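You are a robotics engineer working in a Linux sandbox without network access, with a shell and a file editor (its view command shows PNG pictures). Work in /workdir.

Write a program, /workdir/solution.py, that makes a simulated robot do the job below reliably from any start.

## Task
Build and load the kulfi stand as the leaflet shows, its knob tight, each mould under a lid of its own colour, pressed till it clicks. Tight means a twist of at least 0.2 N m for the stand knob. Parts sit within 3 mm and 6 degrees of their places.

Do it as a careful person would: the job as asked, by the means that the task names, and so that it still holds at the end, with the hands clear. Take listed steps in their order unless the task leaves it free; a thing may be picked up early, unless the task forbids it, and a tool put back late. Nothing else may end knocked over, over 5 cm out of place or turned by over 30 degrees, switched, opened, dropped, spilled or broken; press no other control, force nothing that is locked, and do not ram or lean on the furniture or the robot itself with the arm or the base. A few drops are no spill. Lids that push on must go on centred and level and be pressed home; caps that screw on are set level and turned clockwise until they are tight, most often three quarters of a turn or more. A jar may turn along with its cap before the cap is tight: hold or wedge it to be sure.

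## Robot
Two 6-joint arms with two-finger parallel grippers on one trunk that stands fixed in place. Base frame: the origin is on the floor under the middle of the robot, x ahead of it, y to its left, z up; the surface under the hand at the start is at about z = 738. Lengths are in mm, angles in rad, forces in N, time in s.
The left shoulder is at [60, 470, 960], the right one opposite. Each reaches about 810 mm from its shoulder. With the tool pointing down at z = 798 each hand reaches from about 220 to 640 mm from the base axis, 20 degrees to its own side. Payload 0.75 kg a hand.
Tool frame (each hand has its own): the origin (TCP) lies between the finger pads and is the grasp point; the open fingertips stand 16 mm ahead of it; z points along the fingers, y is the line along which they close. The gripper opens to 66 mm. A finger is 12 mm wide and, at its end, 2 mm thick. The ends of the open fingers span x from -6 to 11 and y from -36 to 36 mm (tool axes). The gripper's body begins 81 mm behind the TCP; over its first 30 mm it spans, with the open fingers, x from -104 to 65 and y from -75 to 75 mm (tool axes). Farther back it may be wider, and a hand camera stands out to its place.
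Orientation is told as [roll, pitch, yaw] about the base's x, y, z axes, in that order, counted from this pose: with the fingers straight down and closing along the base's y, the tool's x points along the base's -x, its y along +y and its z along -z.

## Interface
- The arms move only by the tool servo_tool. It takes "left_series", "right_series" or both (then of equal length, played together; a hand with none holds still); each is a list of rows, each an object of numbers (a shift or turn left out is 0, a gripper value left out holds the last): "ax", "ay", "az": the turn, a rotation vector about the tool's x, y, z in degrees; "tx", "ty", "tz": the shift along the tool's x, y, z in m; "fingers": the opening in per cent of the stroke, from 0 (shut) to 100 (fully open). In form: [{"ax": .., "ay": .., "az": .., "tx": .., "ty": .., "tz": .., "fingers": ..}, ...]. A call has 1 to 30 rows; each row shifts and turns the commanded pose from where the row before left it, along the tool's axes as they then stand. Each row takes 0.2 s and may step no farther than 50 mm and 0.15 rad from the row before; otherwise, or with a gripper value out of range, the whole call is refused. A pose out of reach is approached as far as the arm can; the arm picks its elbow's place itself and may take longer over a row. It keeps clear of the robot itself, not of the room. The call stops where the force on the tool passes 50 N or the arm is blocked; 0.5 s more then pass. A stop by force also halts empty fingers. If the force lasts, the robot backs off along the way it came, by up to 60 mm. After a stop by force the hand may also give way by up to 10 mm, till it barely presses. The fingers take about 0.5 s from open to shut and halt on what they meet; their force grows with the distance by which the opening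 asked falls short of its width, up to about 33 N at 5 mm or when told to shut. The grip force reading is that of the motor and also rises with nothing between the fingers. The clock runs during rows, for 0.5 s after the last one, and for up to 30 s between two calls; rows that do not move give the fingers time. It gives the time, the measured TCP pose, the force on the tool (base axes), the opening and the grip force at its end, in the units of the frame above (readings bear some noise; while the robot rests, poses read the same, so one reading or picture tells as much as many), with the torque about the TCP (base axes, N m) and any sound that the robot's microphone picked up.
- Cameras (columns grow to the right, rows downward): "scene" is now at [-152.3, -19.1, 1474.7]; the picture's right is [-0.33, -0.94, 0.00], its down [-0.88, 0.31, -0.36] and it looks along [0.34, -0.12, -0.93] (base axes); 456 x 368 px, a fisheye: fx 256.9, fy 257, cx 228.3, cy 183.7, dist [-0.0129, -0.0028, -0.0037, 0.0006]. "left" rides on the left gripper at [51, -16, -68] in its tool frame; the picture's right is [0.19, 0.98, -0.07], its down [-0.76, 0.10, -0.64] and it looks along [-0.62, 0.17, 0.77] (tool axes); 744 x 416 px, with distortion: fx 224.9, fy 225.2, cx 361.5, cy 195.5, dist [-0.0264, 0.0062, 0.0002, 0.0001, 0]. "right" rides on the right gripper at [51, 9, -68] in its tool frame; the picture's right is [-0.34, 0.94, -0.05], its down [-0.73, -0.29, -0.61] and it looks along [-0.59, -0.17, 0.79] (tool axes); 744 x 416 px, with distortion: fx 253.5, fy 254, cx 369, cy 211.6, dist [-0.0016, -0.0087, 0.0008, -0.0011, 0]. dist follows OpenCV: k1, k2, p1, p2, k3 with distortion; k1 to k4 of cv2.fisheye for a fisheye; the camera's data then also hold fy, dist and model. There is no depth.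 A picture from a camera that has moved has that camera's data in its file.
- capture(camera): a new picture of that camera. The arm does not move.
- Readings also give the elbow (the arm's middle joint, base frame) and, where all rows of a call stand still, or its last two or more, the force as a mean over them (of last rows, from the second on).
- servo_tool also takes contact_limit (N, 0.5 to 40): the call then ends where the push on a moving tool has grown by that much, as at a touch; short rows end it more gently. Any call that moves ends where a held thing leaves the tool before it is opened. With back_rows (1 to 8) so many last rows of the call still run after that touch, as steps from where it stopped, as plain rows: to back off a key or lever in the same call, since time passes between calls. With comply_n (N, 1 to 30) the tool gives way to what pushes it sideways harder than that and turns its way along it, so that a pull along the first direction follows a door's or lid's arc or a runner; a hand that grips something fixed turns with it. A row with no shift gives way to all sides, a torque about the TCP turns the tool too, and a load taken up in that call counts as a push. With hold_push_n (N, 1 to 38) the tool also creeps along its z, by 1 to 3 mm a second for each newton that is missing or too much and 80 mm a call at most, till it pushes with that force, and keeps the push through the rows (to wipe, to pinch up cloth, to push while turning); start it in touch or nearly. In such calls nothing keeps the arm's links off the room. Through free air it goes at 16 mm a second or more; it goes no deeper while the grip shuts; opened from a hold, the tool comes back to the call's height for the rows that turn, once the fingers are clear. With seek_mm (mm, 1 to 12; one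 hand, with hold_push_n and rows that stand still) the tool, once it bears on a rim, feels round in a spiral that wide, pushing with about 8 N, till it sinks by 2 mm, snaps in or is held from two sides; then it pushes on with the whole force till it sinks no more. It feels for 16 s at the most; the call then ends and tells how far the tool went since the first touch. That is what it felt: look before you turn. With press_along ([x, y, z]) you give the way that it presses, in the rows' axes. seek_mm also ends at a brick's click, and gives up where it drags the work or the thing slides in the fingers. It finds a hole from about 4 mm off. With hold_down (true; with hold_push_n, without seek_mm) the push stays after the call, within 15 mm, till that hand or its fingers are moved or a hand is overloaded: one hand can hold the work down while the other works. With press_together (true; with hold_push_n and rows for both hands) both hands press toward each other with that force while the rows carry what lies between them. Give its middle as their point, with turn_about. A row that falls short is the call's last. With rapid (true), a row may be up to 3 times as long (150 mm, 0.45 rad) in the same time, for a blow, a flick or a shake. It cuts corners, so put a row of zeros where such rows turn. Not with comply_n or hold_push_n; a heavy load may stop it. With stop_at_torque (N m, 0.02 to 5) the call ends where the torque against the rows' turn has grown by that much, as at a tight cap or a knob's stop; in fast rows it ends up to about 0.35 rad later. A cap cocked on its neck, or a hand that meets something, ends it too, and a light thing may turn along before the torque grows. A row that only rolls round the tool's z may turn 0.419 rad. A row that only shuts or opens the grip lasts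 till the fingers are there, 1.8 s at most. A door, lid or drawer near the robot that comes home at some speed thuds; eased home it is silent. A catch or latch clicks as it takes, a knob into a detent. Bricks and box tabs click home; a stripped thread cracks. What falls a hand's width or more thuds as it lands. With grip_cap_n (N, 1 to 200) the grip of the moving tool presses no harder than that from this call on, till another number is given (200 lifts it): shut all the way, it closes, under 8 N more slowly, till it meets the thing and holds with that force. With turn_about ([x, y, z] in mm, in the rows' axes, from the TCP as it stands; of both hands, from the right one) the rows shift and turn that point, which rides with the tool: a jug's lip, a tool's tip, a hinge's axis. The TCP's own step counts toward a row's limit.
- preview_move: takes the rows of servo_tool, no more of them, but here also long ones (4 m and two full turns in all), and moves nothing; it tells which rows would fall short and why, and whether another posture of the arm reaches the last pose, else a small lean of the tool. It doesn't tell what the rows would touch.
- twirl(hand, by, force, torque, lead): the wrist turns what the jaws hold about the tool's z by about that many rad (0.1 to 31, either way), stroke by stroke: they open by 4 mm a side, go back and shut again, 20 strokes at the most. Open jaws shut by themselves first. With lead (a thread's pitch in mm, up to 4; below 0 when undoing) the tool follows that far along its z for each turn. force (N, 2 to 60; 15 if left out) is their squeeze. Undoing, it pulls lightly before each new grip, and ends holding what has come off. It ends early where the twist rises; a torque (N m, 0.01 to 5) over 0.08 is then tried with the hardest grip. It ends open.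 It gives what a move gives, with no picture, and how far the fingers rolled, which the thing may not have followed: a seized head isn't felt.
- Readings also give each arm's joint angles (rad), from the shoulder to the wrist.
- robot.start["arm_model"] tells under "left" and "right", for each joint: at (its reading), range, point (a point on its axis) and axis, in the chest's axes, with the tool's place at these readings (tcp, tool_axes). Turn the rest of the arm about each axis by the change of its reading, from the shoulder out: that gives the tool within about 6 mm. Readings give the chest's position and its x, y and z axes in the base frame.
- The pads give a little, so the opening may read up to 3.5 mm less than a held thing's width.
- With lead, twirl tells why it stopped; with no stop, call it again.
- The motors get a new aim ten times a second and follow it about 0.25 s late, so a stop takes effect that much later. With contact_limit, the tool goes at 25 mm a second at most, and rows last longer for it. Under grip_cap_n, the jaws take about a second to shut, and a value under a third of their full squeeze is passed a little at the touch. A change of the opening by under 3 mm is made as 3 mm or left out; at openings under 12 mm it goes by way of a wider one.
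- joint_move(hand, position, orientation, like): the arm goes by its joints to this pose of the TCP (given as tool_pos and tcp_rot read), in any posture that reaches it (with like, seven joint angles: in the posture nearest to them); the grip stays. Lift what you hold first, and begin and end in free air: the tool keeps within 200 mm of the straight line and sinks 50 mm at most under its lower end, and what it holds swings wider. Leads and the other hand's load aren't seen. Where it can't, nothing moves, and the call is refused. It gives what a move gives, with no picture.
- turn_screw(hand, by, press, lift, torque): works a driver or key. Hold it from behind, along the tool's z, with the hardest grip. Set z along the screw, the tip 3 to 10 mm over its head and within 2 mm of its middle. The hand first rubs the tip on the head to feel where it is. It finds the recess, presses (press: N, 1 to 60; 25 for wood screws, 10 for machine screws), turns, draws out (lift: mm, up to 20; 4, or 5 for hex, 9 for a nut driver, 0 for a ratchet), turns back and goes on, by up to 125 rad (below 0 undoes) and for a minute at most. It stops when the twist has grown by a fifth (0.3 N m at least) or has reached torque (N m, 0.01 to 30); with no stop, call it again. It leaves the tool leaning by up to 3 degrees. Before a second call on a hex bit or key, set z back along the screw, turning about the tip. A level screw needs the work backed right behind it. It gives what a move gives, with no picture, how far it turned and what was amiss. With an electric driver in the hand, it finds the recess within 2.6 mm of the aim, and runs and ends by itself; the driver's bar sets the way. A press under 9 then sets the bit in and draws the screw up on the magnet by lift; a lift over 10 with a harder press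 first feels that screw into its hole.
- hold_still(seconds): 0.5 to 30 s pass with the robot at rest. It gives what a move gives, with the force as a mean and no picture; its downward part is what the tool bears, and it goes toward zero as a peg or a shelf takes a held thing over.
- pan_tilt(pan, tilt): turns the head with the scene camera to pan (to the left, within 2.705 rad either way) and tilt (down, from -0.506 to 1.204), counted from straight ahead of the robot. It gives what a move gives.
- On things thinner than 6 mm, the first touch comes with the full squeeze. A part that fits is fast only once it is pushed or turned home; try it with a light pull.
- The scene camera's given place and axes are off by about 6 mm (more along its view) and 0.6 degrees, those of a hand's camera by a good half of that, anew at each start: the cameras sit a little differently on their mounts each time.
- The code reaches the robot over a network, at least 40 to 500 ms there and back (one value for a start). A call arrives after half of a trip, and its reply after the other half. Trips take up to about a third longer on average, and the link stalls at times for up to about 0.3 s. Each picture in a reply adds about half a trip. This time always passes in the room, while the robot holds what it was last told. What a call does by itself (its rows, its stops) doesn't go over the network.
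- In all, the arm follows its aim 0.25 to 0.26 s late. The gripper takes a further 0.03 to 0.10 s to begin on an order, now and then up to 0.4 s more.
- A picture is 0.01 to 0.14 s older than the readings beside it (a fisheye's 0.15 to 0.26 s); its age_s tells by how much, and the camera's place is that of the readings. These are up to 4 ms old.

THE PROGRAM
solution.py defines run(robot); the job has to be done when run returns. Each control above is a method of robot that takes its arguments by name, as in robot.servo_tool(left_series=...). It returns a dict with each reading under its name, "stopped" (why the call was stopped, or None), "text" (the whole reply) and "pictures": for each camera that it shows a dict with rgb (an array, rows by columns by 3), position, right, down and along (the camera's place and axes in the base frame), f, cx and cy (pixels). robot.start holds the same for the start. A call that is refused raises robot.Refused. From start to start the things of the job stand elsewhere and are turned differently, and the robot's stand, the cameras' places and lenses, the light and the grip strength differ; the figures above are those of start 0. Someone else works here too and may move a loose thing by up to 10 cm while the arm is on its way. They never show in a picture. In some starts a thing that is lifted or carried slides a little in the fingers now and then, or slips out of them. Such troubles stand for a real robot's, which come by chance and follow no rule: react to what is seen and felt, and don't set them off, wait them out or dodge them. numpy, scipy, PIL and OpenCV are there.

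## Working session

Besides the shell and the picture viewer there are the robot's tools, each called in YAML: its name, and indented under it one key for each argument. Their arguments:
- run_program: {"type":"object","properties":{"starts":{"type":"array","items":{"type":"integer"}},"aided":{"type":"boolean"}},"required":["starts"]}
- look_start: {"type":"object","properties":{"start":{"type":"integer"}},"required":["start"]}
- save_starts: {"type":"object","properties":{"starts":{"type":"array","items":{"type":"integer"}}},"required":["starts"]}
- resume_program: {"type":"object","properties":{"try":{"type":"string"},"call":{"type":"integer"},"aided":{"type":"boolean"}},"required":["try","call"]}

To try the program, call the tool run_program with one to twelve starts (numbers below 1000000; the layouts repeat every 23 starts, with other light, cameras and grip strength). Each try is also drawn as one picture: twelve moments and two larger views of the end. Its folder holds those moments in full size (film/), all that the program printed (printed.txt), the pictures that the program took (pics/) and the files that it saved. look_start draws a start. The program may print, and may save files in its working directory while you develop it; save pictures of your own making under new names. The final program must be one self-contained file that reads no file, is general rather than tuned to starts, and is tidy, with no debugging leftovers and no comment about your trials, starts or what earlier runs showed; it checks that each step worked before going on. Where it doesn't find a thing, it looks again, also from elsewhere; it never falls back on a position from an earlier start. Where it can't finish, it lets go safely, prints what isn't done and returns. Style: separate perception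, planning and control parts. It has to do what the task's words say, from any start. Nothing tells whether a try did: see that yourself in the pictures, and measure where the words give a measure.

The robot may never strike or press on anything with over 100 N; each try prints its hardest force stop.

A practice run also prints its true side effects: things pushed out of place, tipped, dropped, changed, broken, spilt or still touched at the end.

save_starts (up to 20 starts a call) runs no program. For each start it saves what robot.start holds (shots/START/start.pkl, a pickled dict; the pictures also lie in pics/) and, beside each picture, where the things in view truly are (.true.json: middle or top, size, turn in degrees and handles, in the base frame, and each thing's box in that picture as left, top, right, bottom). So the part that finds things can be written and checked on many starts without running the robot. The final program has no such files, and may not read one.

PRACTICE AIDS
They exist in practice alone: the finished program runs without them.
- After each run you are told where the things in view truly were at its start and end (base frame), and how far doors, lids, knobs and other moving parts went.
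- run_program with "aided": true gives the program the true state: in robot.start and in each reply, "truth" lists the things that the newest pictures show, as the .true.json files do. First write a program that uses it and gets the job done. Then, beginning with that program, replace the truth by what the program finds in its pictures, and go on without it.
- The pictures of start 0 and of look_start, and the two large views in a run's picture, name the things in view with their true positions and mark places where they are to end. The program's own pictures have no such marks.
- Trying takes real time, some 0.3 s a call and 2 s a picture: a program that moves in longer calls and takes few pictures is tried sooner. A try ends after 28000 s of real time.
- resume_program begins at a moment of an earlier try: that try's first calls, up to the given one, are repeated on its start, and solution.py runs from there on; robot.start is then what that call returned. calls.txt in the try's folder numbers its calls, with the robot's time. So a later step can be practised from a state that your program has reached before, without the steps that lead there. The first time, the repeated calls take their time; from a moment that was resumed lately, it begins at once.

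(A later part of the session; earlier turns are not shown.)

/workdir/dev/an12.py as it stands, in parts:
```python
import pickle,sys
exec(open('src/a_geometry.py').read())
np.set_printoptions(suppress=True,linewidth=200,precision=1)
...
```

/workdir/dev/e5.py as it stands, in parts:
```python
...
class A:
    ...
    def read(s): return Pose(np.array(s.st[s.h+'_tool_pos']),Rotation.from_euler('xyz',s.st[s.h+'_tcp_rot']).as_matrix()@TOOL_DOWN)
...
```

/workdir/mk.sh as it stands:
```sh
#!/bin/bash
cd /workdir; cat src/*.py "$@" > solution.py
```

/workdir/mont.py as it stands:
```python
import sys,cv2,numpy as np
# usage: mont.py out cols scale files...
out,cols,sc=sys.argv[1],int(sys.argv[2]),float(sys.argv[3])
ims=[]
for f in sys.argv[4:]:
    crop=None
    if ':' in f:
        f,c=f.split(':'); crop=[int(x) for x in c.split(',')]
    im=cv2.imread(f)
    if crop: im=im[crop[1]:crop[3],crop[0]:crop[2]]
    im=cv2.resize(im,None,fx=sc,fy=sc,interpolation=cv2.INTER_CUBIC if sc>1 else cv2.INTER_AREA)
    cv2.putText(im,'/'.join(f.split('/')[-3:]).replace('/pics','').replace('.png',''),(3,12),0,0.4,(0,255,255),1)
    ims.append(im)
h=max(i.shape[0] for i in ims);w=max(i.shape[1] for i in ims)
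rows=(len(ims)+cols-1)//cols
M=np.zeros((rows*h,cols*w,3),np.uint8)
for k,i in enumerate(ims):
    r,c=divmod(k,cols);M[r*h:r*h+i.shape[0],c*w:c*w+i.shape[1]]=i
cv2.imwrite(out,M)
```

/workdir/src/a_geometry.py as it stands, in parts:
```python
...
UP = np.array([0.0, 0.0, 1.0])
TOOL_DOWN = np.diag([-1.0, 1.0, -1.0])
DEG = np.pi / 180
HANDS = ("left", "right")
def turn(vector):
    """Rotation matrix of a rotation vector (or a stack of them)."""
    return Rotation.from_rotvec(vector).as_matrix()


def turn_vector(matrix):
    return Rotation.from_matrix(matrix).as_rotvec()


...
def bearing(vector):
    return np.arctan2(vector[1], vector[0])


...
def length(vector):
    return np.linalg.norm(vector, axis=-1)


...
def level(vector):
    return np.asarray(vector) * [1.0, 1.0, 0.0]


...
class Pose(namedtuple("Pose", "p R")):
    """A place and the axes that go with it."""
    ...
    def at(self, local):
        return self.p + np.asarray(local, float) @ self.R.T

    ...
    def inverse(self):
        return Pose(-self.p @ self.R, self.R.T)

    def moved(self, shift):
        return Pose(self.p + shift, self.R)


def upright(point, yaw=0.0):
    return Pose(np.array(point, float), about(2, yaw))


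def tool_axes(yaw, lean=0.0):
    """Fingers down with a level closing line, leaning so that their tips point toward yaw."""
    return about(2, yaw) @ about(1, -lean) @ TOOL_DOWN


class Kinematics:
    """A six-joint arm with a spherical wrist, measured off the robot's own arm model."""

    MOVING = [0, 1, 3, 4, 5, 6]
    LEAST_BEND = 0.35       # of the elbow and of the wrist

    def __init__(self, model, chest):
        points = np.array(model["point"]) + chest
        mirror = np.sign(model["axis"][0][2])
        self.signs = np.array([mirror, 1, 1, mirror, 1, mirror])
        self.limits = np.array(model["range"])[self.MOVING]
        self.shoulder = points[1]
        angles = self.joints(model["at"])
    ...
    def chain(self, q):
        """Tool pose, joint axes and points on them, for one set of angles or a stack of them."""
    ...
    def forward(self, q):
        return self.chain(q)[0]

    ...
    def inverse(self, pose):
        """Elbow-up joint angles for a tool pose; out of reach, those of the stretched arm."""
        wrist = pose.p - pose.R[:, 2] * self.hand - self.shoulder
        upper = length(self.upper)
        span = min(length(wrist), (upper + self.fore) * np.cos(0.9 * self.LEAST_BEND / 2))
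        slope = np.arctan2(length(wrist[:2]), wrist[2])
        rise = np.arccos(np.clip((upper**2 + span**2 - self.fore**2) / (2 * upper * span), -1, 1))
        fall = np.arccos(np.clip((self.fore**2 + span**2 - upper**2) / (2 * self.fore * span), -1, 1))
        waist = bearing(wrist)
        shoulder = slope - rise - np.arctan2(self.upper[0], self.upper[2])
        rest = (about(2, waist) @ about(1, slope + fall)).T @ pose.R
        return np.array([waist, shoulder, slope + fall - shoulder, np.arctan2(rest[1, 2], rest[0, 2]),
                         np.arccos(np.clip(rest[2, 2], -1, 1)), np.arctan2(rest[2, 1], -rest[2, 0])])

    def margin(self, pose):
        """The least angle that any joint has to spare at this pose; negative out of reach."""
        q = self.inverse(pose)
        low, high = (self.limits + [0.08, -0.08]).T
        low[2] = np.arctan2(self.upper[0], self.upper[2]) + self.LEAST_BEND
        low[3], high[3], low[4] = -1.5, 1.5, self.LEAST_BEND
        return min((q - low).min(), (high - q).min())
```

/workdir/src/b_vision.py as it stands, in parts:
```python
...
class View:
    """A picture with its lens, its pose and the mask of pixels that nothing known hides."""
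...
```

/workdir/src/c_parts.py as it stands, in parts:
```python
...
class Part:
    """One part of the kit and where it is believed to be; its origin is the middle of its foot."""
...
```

View /workdir/v/a.png

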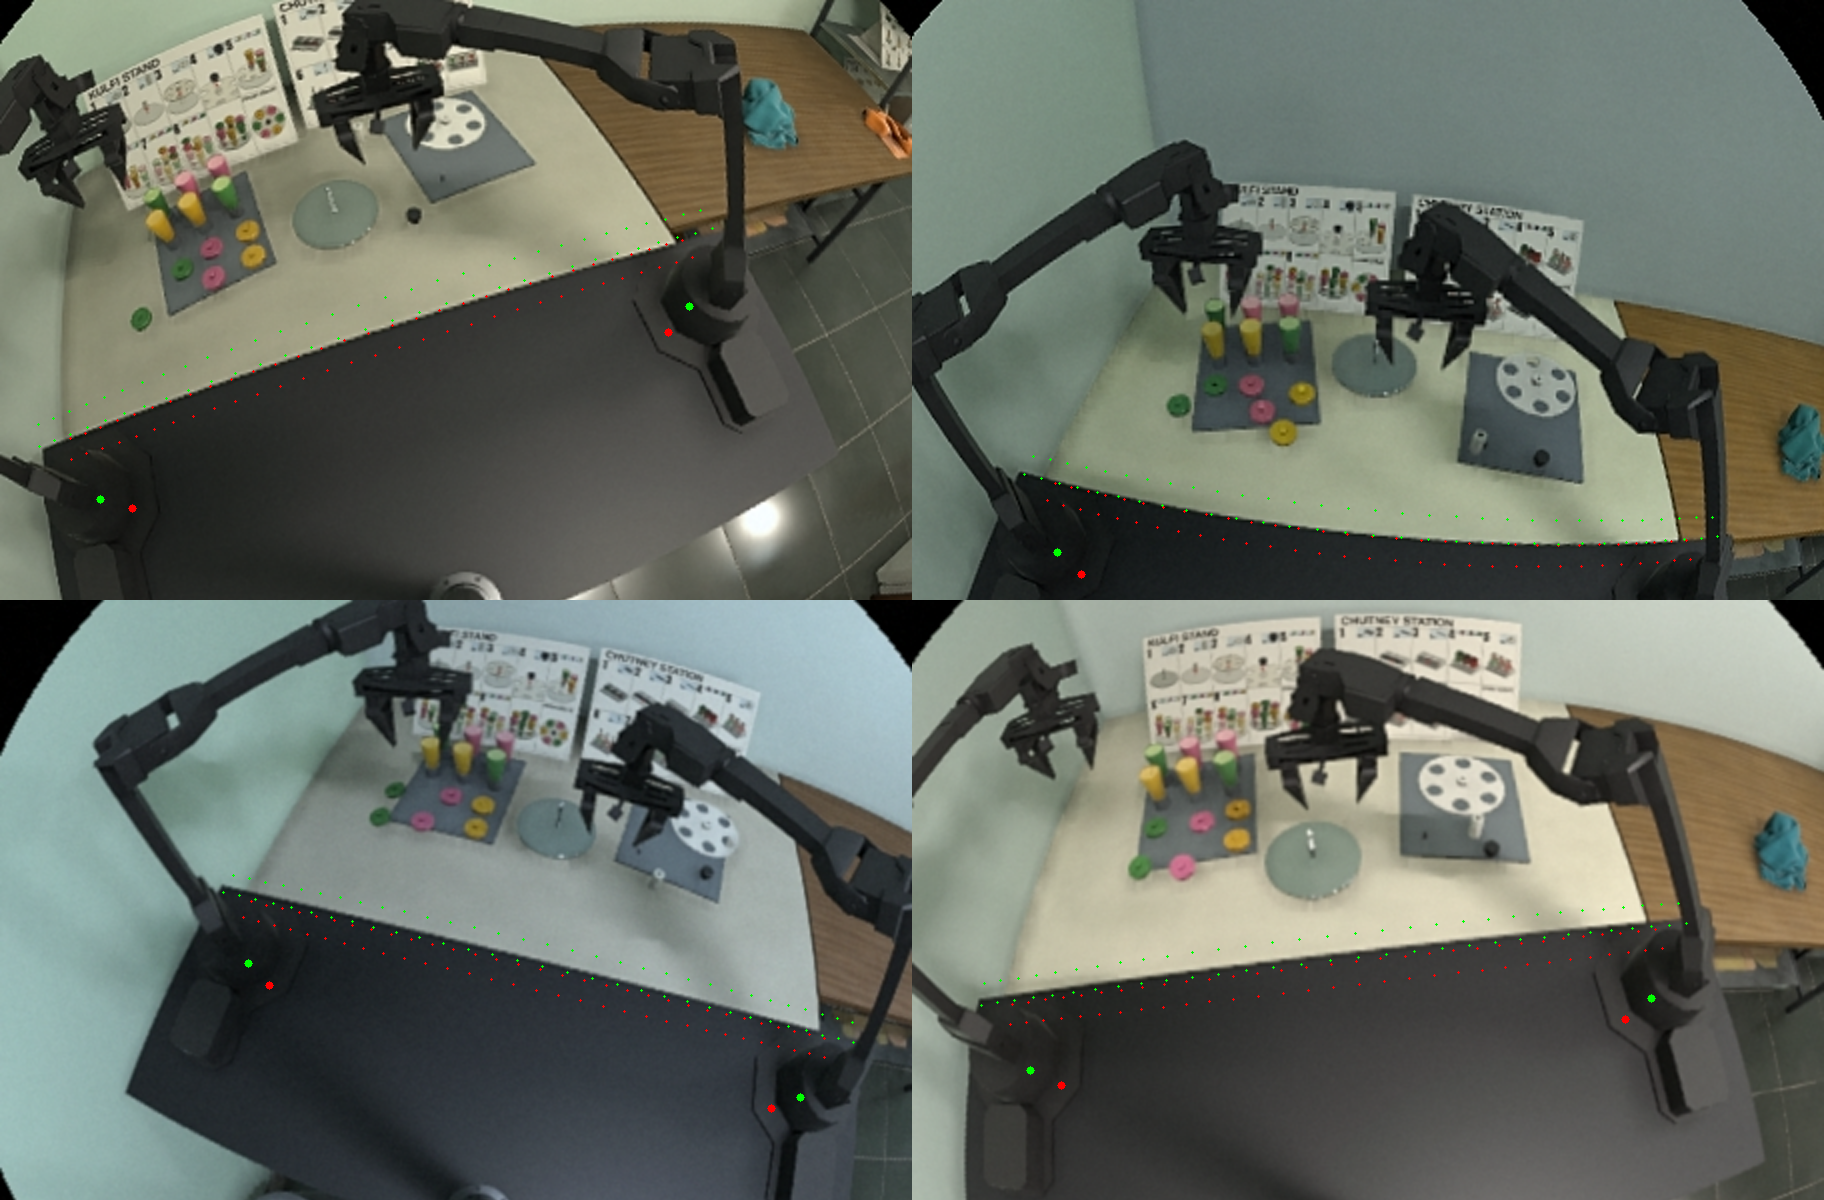

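```bash
cd /workdir && python - <<'E'
s=open('src/a_geometry.py').read()
i=s.index('    def margin(')
s=s[:i]+'''    def margin(self, q):
        """The least angle that any joint has to spare; negative for the stretched arm."""
        low, high = (self.limits + [0.04, -0.04]).T
        low[2] = np.arctan2(self.upper[0], self.upper[2]) + self.LEAST_BEND
        low[3], high[3], low[4] = -2.2, 2.2, self.LEAST_BEND
        return min((q - low).min(), (high - q).min())


'''
s=s.replace("LEAST_BEND = 0.35 ","LEAST_BEND = 0.33 ").replace("0.9 * self.LEAST_BEND","0.8 * self.LEAST_BEND")
open('src/a_geometry.py','w').write(s)
E
cat > src/d_survey.py <<'E'
# ----------------------------------------------------------------------------------------------
# Perception: the survey, which places the parts and finds the errors of arms and cameras
# ----------------------------------------------------------------------------------------------

def read_pose(reading, hand):
    axes = Rotation.from_euler("xyz", reading[f"{hand}_tcp_rot"]).as_matrix() @ TOOL_DOWN
    return Pose(np.array(reading[f"{hand}_tool_pos"], float), axes)


class ArmModel(Kinematics):
    """Where an arm's tool and camera truly are when its joints read q."""

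    # Likely size of its errors: joint offsets, shift of the shoulder, shift and turn of the camera.
    DOUBTS = np.repeat([0.012, 0.035, 7.0, 0.3, 0.006], 3)

    def __init__(self, start, hand):
        super().__init__(start["arm_model"][hand], np.array(start["chest position"]))
        self.given_mount = read_pose(start, hand).inverse() @ View(start["pictures"][hand]).pose
        self.mount_shift = np.zeros(3)
        self.errors = np.zeros(len(self.DOUBTS))

    def tool(self, q):
        return self.forward(q + self.errors[:6]).moved(self.errors[6:9])

    def angles(self, pose):
        return self.inverse(pose.moved(-self.errors[6:9])) - self.errors[:6]

    def mount(self):
        return Pose(self.errors[9:12], turn(self.errors[12:])) @ self.given_mount.moved(self.mount_shift)

    def camera(self, q):
        return self.tool(q) @ self.mount()


E
cat > src/e_planning.py <<'E'
# ----------------------------------------------------------------------------------------------
# Planning: free room, viewpoints, grasps and routes
# ----------------------------------------------------------------------------------------------

OPEN = 66.0

# Sections of a finger in the tool frame: z, the span in x, the span in y beyond the opening.
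FINGER = [(16, (-2, 7), (0, 3)), (8, (-5, 10), (0, 6)), (0, (-8, 12), (1, 9)), (-16, (-13, 15), (3, 16)),
          (-36, (-20, 20), (5, 24)), (-58, (-22, 25), (5, 30))]

# Boxes round the gripper's rail, the housing behind it and the wrist: spans in x, y and z.
HAND_BOXES = [((-35, 35), (-75, 75), (-111, -81)), ((-104, -35), (-30, 30), (-120, -90)),
              ((-35, 35), (-35, 35), (-230, -200))]

LEFT_WALL = 590.0           # y
LEAFLETS = 715.0            # x of their foot, from where they lean back
PLATFORM = (215.0, 835.0)   # x of the front edge and z of the top of the robot's own platform
TRAY = 9.0                  # thickness


def finger_points(gap, side):
    return np.array([(x, side * (gap / 2 + y), z) for z, xs, ys in FINGER for x in xs for y in ys], float)


def hand_points(model, gap):
    """Points on a hand with its camera, in the tool frame."""
    boxes = HAND_BOXES + [model.mount().p[:, None] + [(-10, 17), (-12, 12), (-20, 10)]]
    grids = [itertools.product(*(np.linspace(low, high, 2 + int((high - low) / 32)) for low, high in box))
             for box in boxes]
    return np.concatenate([finger_points(gap, -1), finger_points(gap, 1), list(itertools.chain(*grids))])


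class Room:
    """What a hand keeps clear of: the furniture, and the given parts as upright columns."""

    def __init__(self, floor, parts):
        self.floor = floor
        self.columns = np.array([
            [*part.at(z) + UP * radius * part.scale * length(part.pose.R[:2, 2]), radius * part.scale]
            for part in parts for radius, z in part.kind.profile[1::2]]).reshape(-1, 4)

    def clearance(self, points):
        x, y, z = points.reshape(-1, 3).T
        beside = np.hypot(x[:, None] - self.columns[:, 0], y[:, None] - self.columns[:, 1]) - self.columns[:, 3]
        gaps = [np.maximum(beside, z[:, None] - self.columns[:, 2]), z - self.floor, LEFT_WALL - y,
                LEAFLETS + 0.4 * (z - self.floor) - x, np.maximum(x - PLATFORM[0], z - PLATFORM[1])]
        return min(gap.min(initial=np.inf) for gap in gaps)


def viewpoint(model, target, yaw, lean, distance, gaze=20 * DEG):
    """The tool pose that shows a target at some distance, by the angle gaze off the fingers' way."""
    axes = tool_axes(yaw, lean)
    return Pose(target - axes @ (model.mount().p + distance * np.array([-np.sin(gaze), 0, np.cos(gaze)])), axes)


def straight(model, start, end):
    """Joint angles along a straight line between two tool poses."""
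    spin = turn_vector(end.R @ start.R.T)
    shares = np.linspace(0, 1, 2 + int(length(end.p - start.p) / 10 + length(spin) / 0.1))
    return np.array([model.angles(Pose(start.p + share * (end.p - start.p), turn(share * spin) @ start.R))
                     for share in shares])


def route(model, room, points, start, goal, spare=20.0):
    """Legs of joint angles: straight up, across above all that is in the way, and straight down."""
    for height in min(start.p[2], goal.p[2]) + np.arange(0, 400, 15):
        up, down = (straight(model, end, end.moved(UP * max(height - end.p[2], 0))) for end in (start, goal))
        across = np.linspace(up[-1], down[-1], 24)
        if all(room.clearance(model.tool(q).at(points)) > spare for q in across):
            return [up, across, down[::-1]]
    return None


E
cat > src/f_control.py <<'E'
# ----------------------------------------------------------------------------------------------
# Control: one arm
# ----------------------------------------------------------------------------------------------

class Trouble(Exception):
    """A step did not work."""


class Arm:
    """Moves an arm by its joints and makes up for their softness and friction."""

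    STIFFNESS = np.array([43, 265, 227, 10.4, 37, 10.4]) * 1000     # N mm / rad
    DESCENT = np.array([1, 1, 1, 1, -1, 1])                         # how joints turn as the tool sinks

    def __init__(self, robot, name):
        self.robot, self.name = robot, name
        self.model = ArmModel(robot.start, name)
        self.reading = robot.joint_move(hand=name, position=robot.start[f"{name}_tool_pos"], orientation=[0, 0, 0],
                                        like=robot.start[f"{name}_joint angles"])
        self.aim = self.model.inverse(Pose(read_pose(robot.start, name).p, TOOL_DOWN))
        self.goal = self.angles()
        self.direction = self.DESCENT
        self.trim = np.zeros(6)

    def angles(self):
        return self.model.inverse(read_pose(self.reading, self.name))

    def pose(self):
        return self.model.tool(self.angles())

    def gap(self):
        return self.reading[f"{self.name}_finger_gap"]

    def lag(self, q):
        """How far the joints come to rest off their aim, given the way they last turned."""
        reach = length(level(self.model.forward(q).p - self.model.shoulder))
        return np.where(self.direction > 0, [-2.5, 4, -1, -2, -2, -2], [2.5, 4 + 0.085 * reach, 11, 2, 5, 3]) / 1000

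    def send(self, aims, gap=None):
        """Plays joint aims as rows of servo_tool and returns what the robot replied."""
        rows = []
        for aim in aims:
            whole = self.model.forward(self.aim).inverse() @ self.model.forward(aim)
            count = 1 + int(max(length(whole.p) / 45, length(turn_vector(whole.R)) / 0.135))
            for q in np.linspace(self.aim, aim, count + 1)[1:]:
                step = self.model.forward(self.aim).inverse() @ self.model.forward(q)
                values = np.concatenate([step.p / 1000, turn_vector(step.R) / DEG]).tolist()
                rows.append(dict(zip(("tx", "ty", "tz", "ax", "ay", "az"), values)))
                self.aim = q
        if gap is not None:
            rows[0]["fingers"] = float(np.clip(100 * gap / OPEN, 0, 100))
        text = ""
        for first in range(0, len(rows), 30):
            self.reading = self.robot.servo_tool(**{f"{self.name}_series": rows[first:first + 30]})
            text += self.reading["text"]
            if self.reading["stopped"] or "out of reach" in text:
                self.aim = self.goal = self.angles()
                raise Trouble(f"the {self.name} arm stopped: {self.reading['stopped'] or 'out of reach'}")
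        return text

    def follow(self, legs, step=30.0, gap=None):
        """Goes along legs of joint angles, each eased in and out, by at most step mm a row."""
        aims = []
        for leg in legs:
            leg = np.vstack([self.goal, leg])
            strides = length(np.diff(self.model.forward(leg).p, axis=0)) + 100 * length(np.diff(leg, axis=0))
            way = np.concatenate([[0], np.cumsum(strides)])
            times = np.linspace(0, 1, 2 + int(1.5 * way[-1] / step + min(way[-1], 2)))[1:]
            for gone in way[-1] * times**2 * (3 - 2 * times):
                q = np.array([np.interp(gone, way, angles) for angles in leg.T])
                self.direction = np.where(abs(q - self.goal) > 1e-4, np.sign(q - self.goal), self.direction)
                self.goal = q
                aims.append(q - self.lag(q) + self.trim)
        return self.send(aims + aims[-1:], gap)

    def travel(self, goal, room, points, spare=20.0):
        legs = route(self.model, room, points, self.model.tool(self.goal), goal, spare)
        if legs is None:
            raise Trouble(f"the {self.name} hand has no free way")
        self.trim = np.zeros(6)
        self.follow(legs)


E
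cat > dev/e6.py <<'E'
import pickle
cn=dict(yell='yellow',mang='yellow',pink='pink',rose='pink',gree='green',pist='green')
def true_parts(T):
    u=sum(t['size'][0] for t in T if 'disc' in t['name'] or 'base' in t['name'])/2/162.2;out=[]
    for t in T:
        n=t['name'];k=LID if 'lid' in n else DISC if 'disc' in n else BASE if 'base' in n else TUBE if 'tube' in n else KNOB if 'knob' in n else MOULD
        p=Part(k,cn.get(n[:4]));p.scale=u;p.pose=upright(t['centre'][:2]+[t['foot_top_z'][0]],t['yaw']*DEG);p.tilt=t['tilt'];out.append(p)
    return out
def run(robot):
    arms={h:Arm(robot,h) for h in HANDS};log=[]
    robot.pan_tilt(pan=.05,tilt=.8)
    park={h:Pose(np.array([270,sg*440,1000.]),tool_axes(0)) for h,sg in zip(HANDS,(1,-1))}
    for h,a in arms.items(): a.follow([a.model.angles(park[h])])
    r=robot.capture(camera='scene');P=true_parts(r['truth']);log.append(('scene',r['pictures']['scene'],None))
    room=Room(750,P)
    tg=dict(left=np.mean([p.at(p.kind.focus) for p in P if p.colour],0),right=[p.pose.p for p in P if p.kind is DISC][0])
    lids=np.mean([p.pose.p for p in P if p.kind is LID],0)
    for (h,a),sg in zip(arms.items(),(1,-1)):
        own=tg[h];other=tg['right'] if h=='left' else lids
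        V=[(own,0,30,330),(own,-45,25,280),(own,-85,0,250),(own,0,5,230),(own,85,0,250),(own,55,25,280),(other,40,20,270),(other,0,30,290)]
        if h=='left': V.insert(0,(np.array([780,200,800.]),15,40,280))
        for t,yaw,lean,d in V:
            pose=viewpoint(a.model,t,bearing(t-a.model.shoulder)+sg*yaw*DEG,lean*DEG,d)
            q=a.model.angles(pose);p2=a.model.tool(q);pts=hand_points(a.model,OPEN);c=room.clearance(p2.at(pts))
            if c<40 or a.model.margin(q)<-.08: print('skip',h,yaw,round(c),round(a.model.margin(q),2));continue
            a.travel(p2,room,pts,35)
            log.append((h,robot.capture(camera=h)['pictures'][h],dict(a.reading)))
        a.travel(park[h],room,pts,35)
    pickle.dump((dict(robot.start),r['truth'],log),open('log.pkl','wb'))
E
./mk.sh dev/e6.py
```

```text
(no output)
```

run_program:
  starts: [1]
  aided: true

```text
start 1: the program ran to its end; ended at 121 s after 46 calls; force stops 0; side effects: none; picture: runs/010_start1/film.png
truly, at the start (base frame, mm): kulfi stand base middle [442.0, 101.0, 785.0], turned -78.0 degrees; spacer tube middle [613.0, -3.0, 767.0], turned 129.0 degrees; mould holder disc middle [569.0, -167.0, 762.0], turned 97.0 degrees; pistachio kulfi mould middle [651.0, 429.0, 799.0], turned 128.0 degrees; rose kulfi mould middle [641.0, 288.0, 799.0], turned -73.0 degrees; mango kulfi mould middle [580.0, 363.0, 799.0], turned 147.0 degrees; pistachio kulfi mould middle [575.0, 292.0, 799.0], turned -98.0 degrees; rose kulfi mould middle [646.0, 358.0, 799.0], turned 151.0 degrees; mango kulfi mould middle [585.0, 433.0, 799.0], turned 60.0 degrees; stand knob middle [394.0, -180.0, 758.0], turned -166.0 degrees; green mould lid middle [396.0, 424.0, 756.0], turned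 104.0 degrees; pink mould lid middle [518.0, 355.0, 763.0], turned 105.0 degrees; yellow mould lid middle [503.0, 286.0, 763.0], turned 114.0 degrees; green mould lid middle [495.0, 474.0, 763.0], turned -169.0 degrees; pink mould lid middle [456.0, 386.0, 763.0], turned -166.0 degrees; yellow mould lid middle [450.0, 306.0, 763.0], turned -148.0 degrees
truly, at the end (base frame, mm): kulfi stand base middle [442.0, 101.0, 785.0], turned -78.0 degrees; spacer tube middle [613.0, -3.0, 767.0], turned 129.0 degrees; mould holder disc middle [569.0, -167.0, 762.0], turned 97.0 degrees; pistachio kulfi mould middle [651.0, 429.0, 799.0], turned 128.0 degrees; rose kulfi mould middle [641.0, 288.0, 799.0], turned -73.0 degrees; mango kulfi mould middle [580.0, 363.0, 799.0], turned 147.0 degrees; pistachio kulfi mould middle [575.0, 292.0, 799.0], turned -98.0 degrees; rose kulfi mould middle [646.0, 358.0, 799.0], turned 151.0 degrees; mango kulfi mould middle [585.0, 433.0, 799.0], turned 60.0 degrees; stand knob middle [394.0, -180.0, 758.0], turned -166.0 degrees; green mould lid middle [396.0, 424.0, 756.0], turned 104.0 degrees; pink mould lid middle [518.0, 355.0, 763.0], turned 105.0 degrees; yellow mould lid middle [503.0, 286.0, 763.0], turned 114.0 degrees; green mould lid middle [495.0, 474.0, 763.0], turned -169.0 degrees; pink mould lid middle [456.0, 386.0, 763.0], turned -166.0 degrees; yellow mould lid middle [450.0, 306.0, 763.0], turned -148.0 degrees
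skip left -45 -14 0.74
```

```bash
cd /workdir && python mont.py v/a.png 4 0.6 $(ls runs/010_start1/pics/*.png | grep -v 000_ | grep -v scene)
```

```text
(no output)
```

View /workdir/v/a.png

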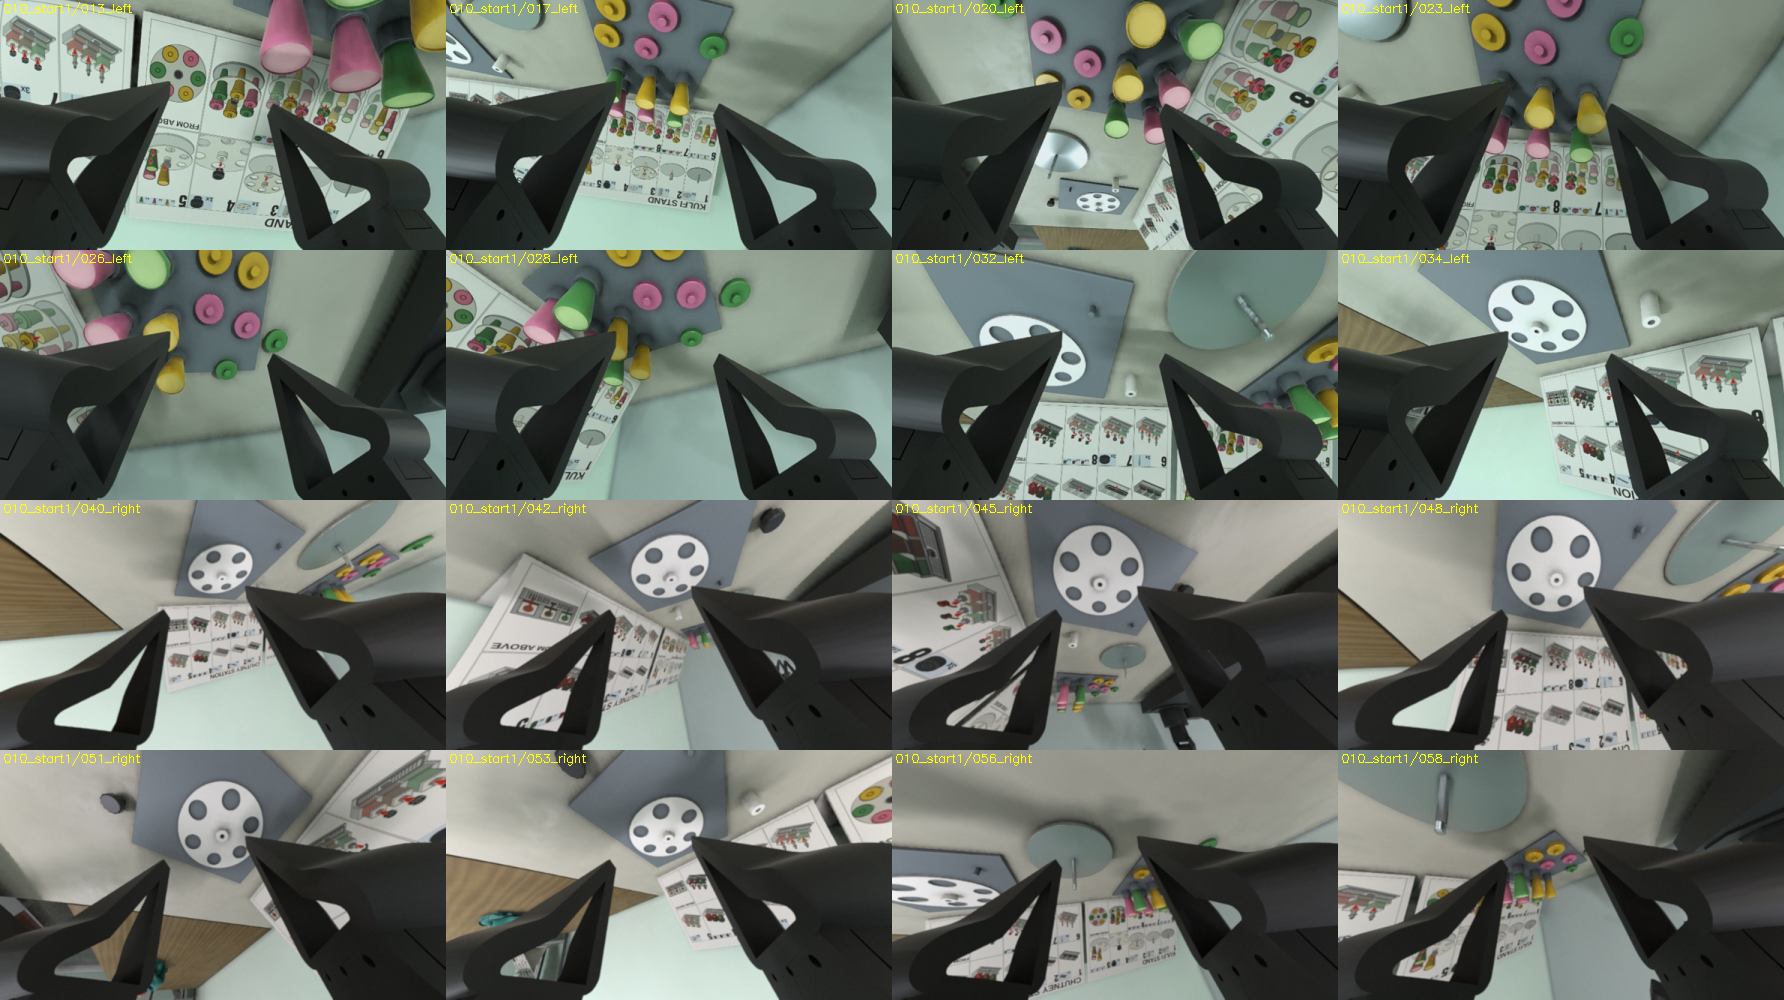

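```bash
cd /workdir && python - <<'E'
s=open('dev/e6.py').read()
s=s.replace("other=tg['right'] if h=='left' else lids","other=[p.pose.p for p in P if p.kind is BASE][0]")
s=s.replace("(other,40,20,270),(other,0,30,290)","(other,45,15,300),(other,-5,15,260)").replace("(own,-45,25,280)","(own,-30,20,260)").replace("[780,200,800.]),15,40,280","[780,150,800.]),20,35,300")
open('dev/e6.py','w').write(s)
E
./mk.sh dev/e6.py
```

```text
(no output)
```

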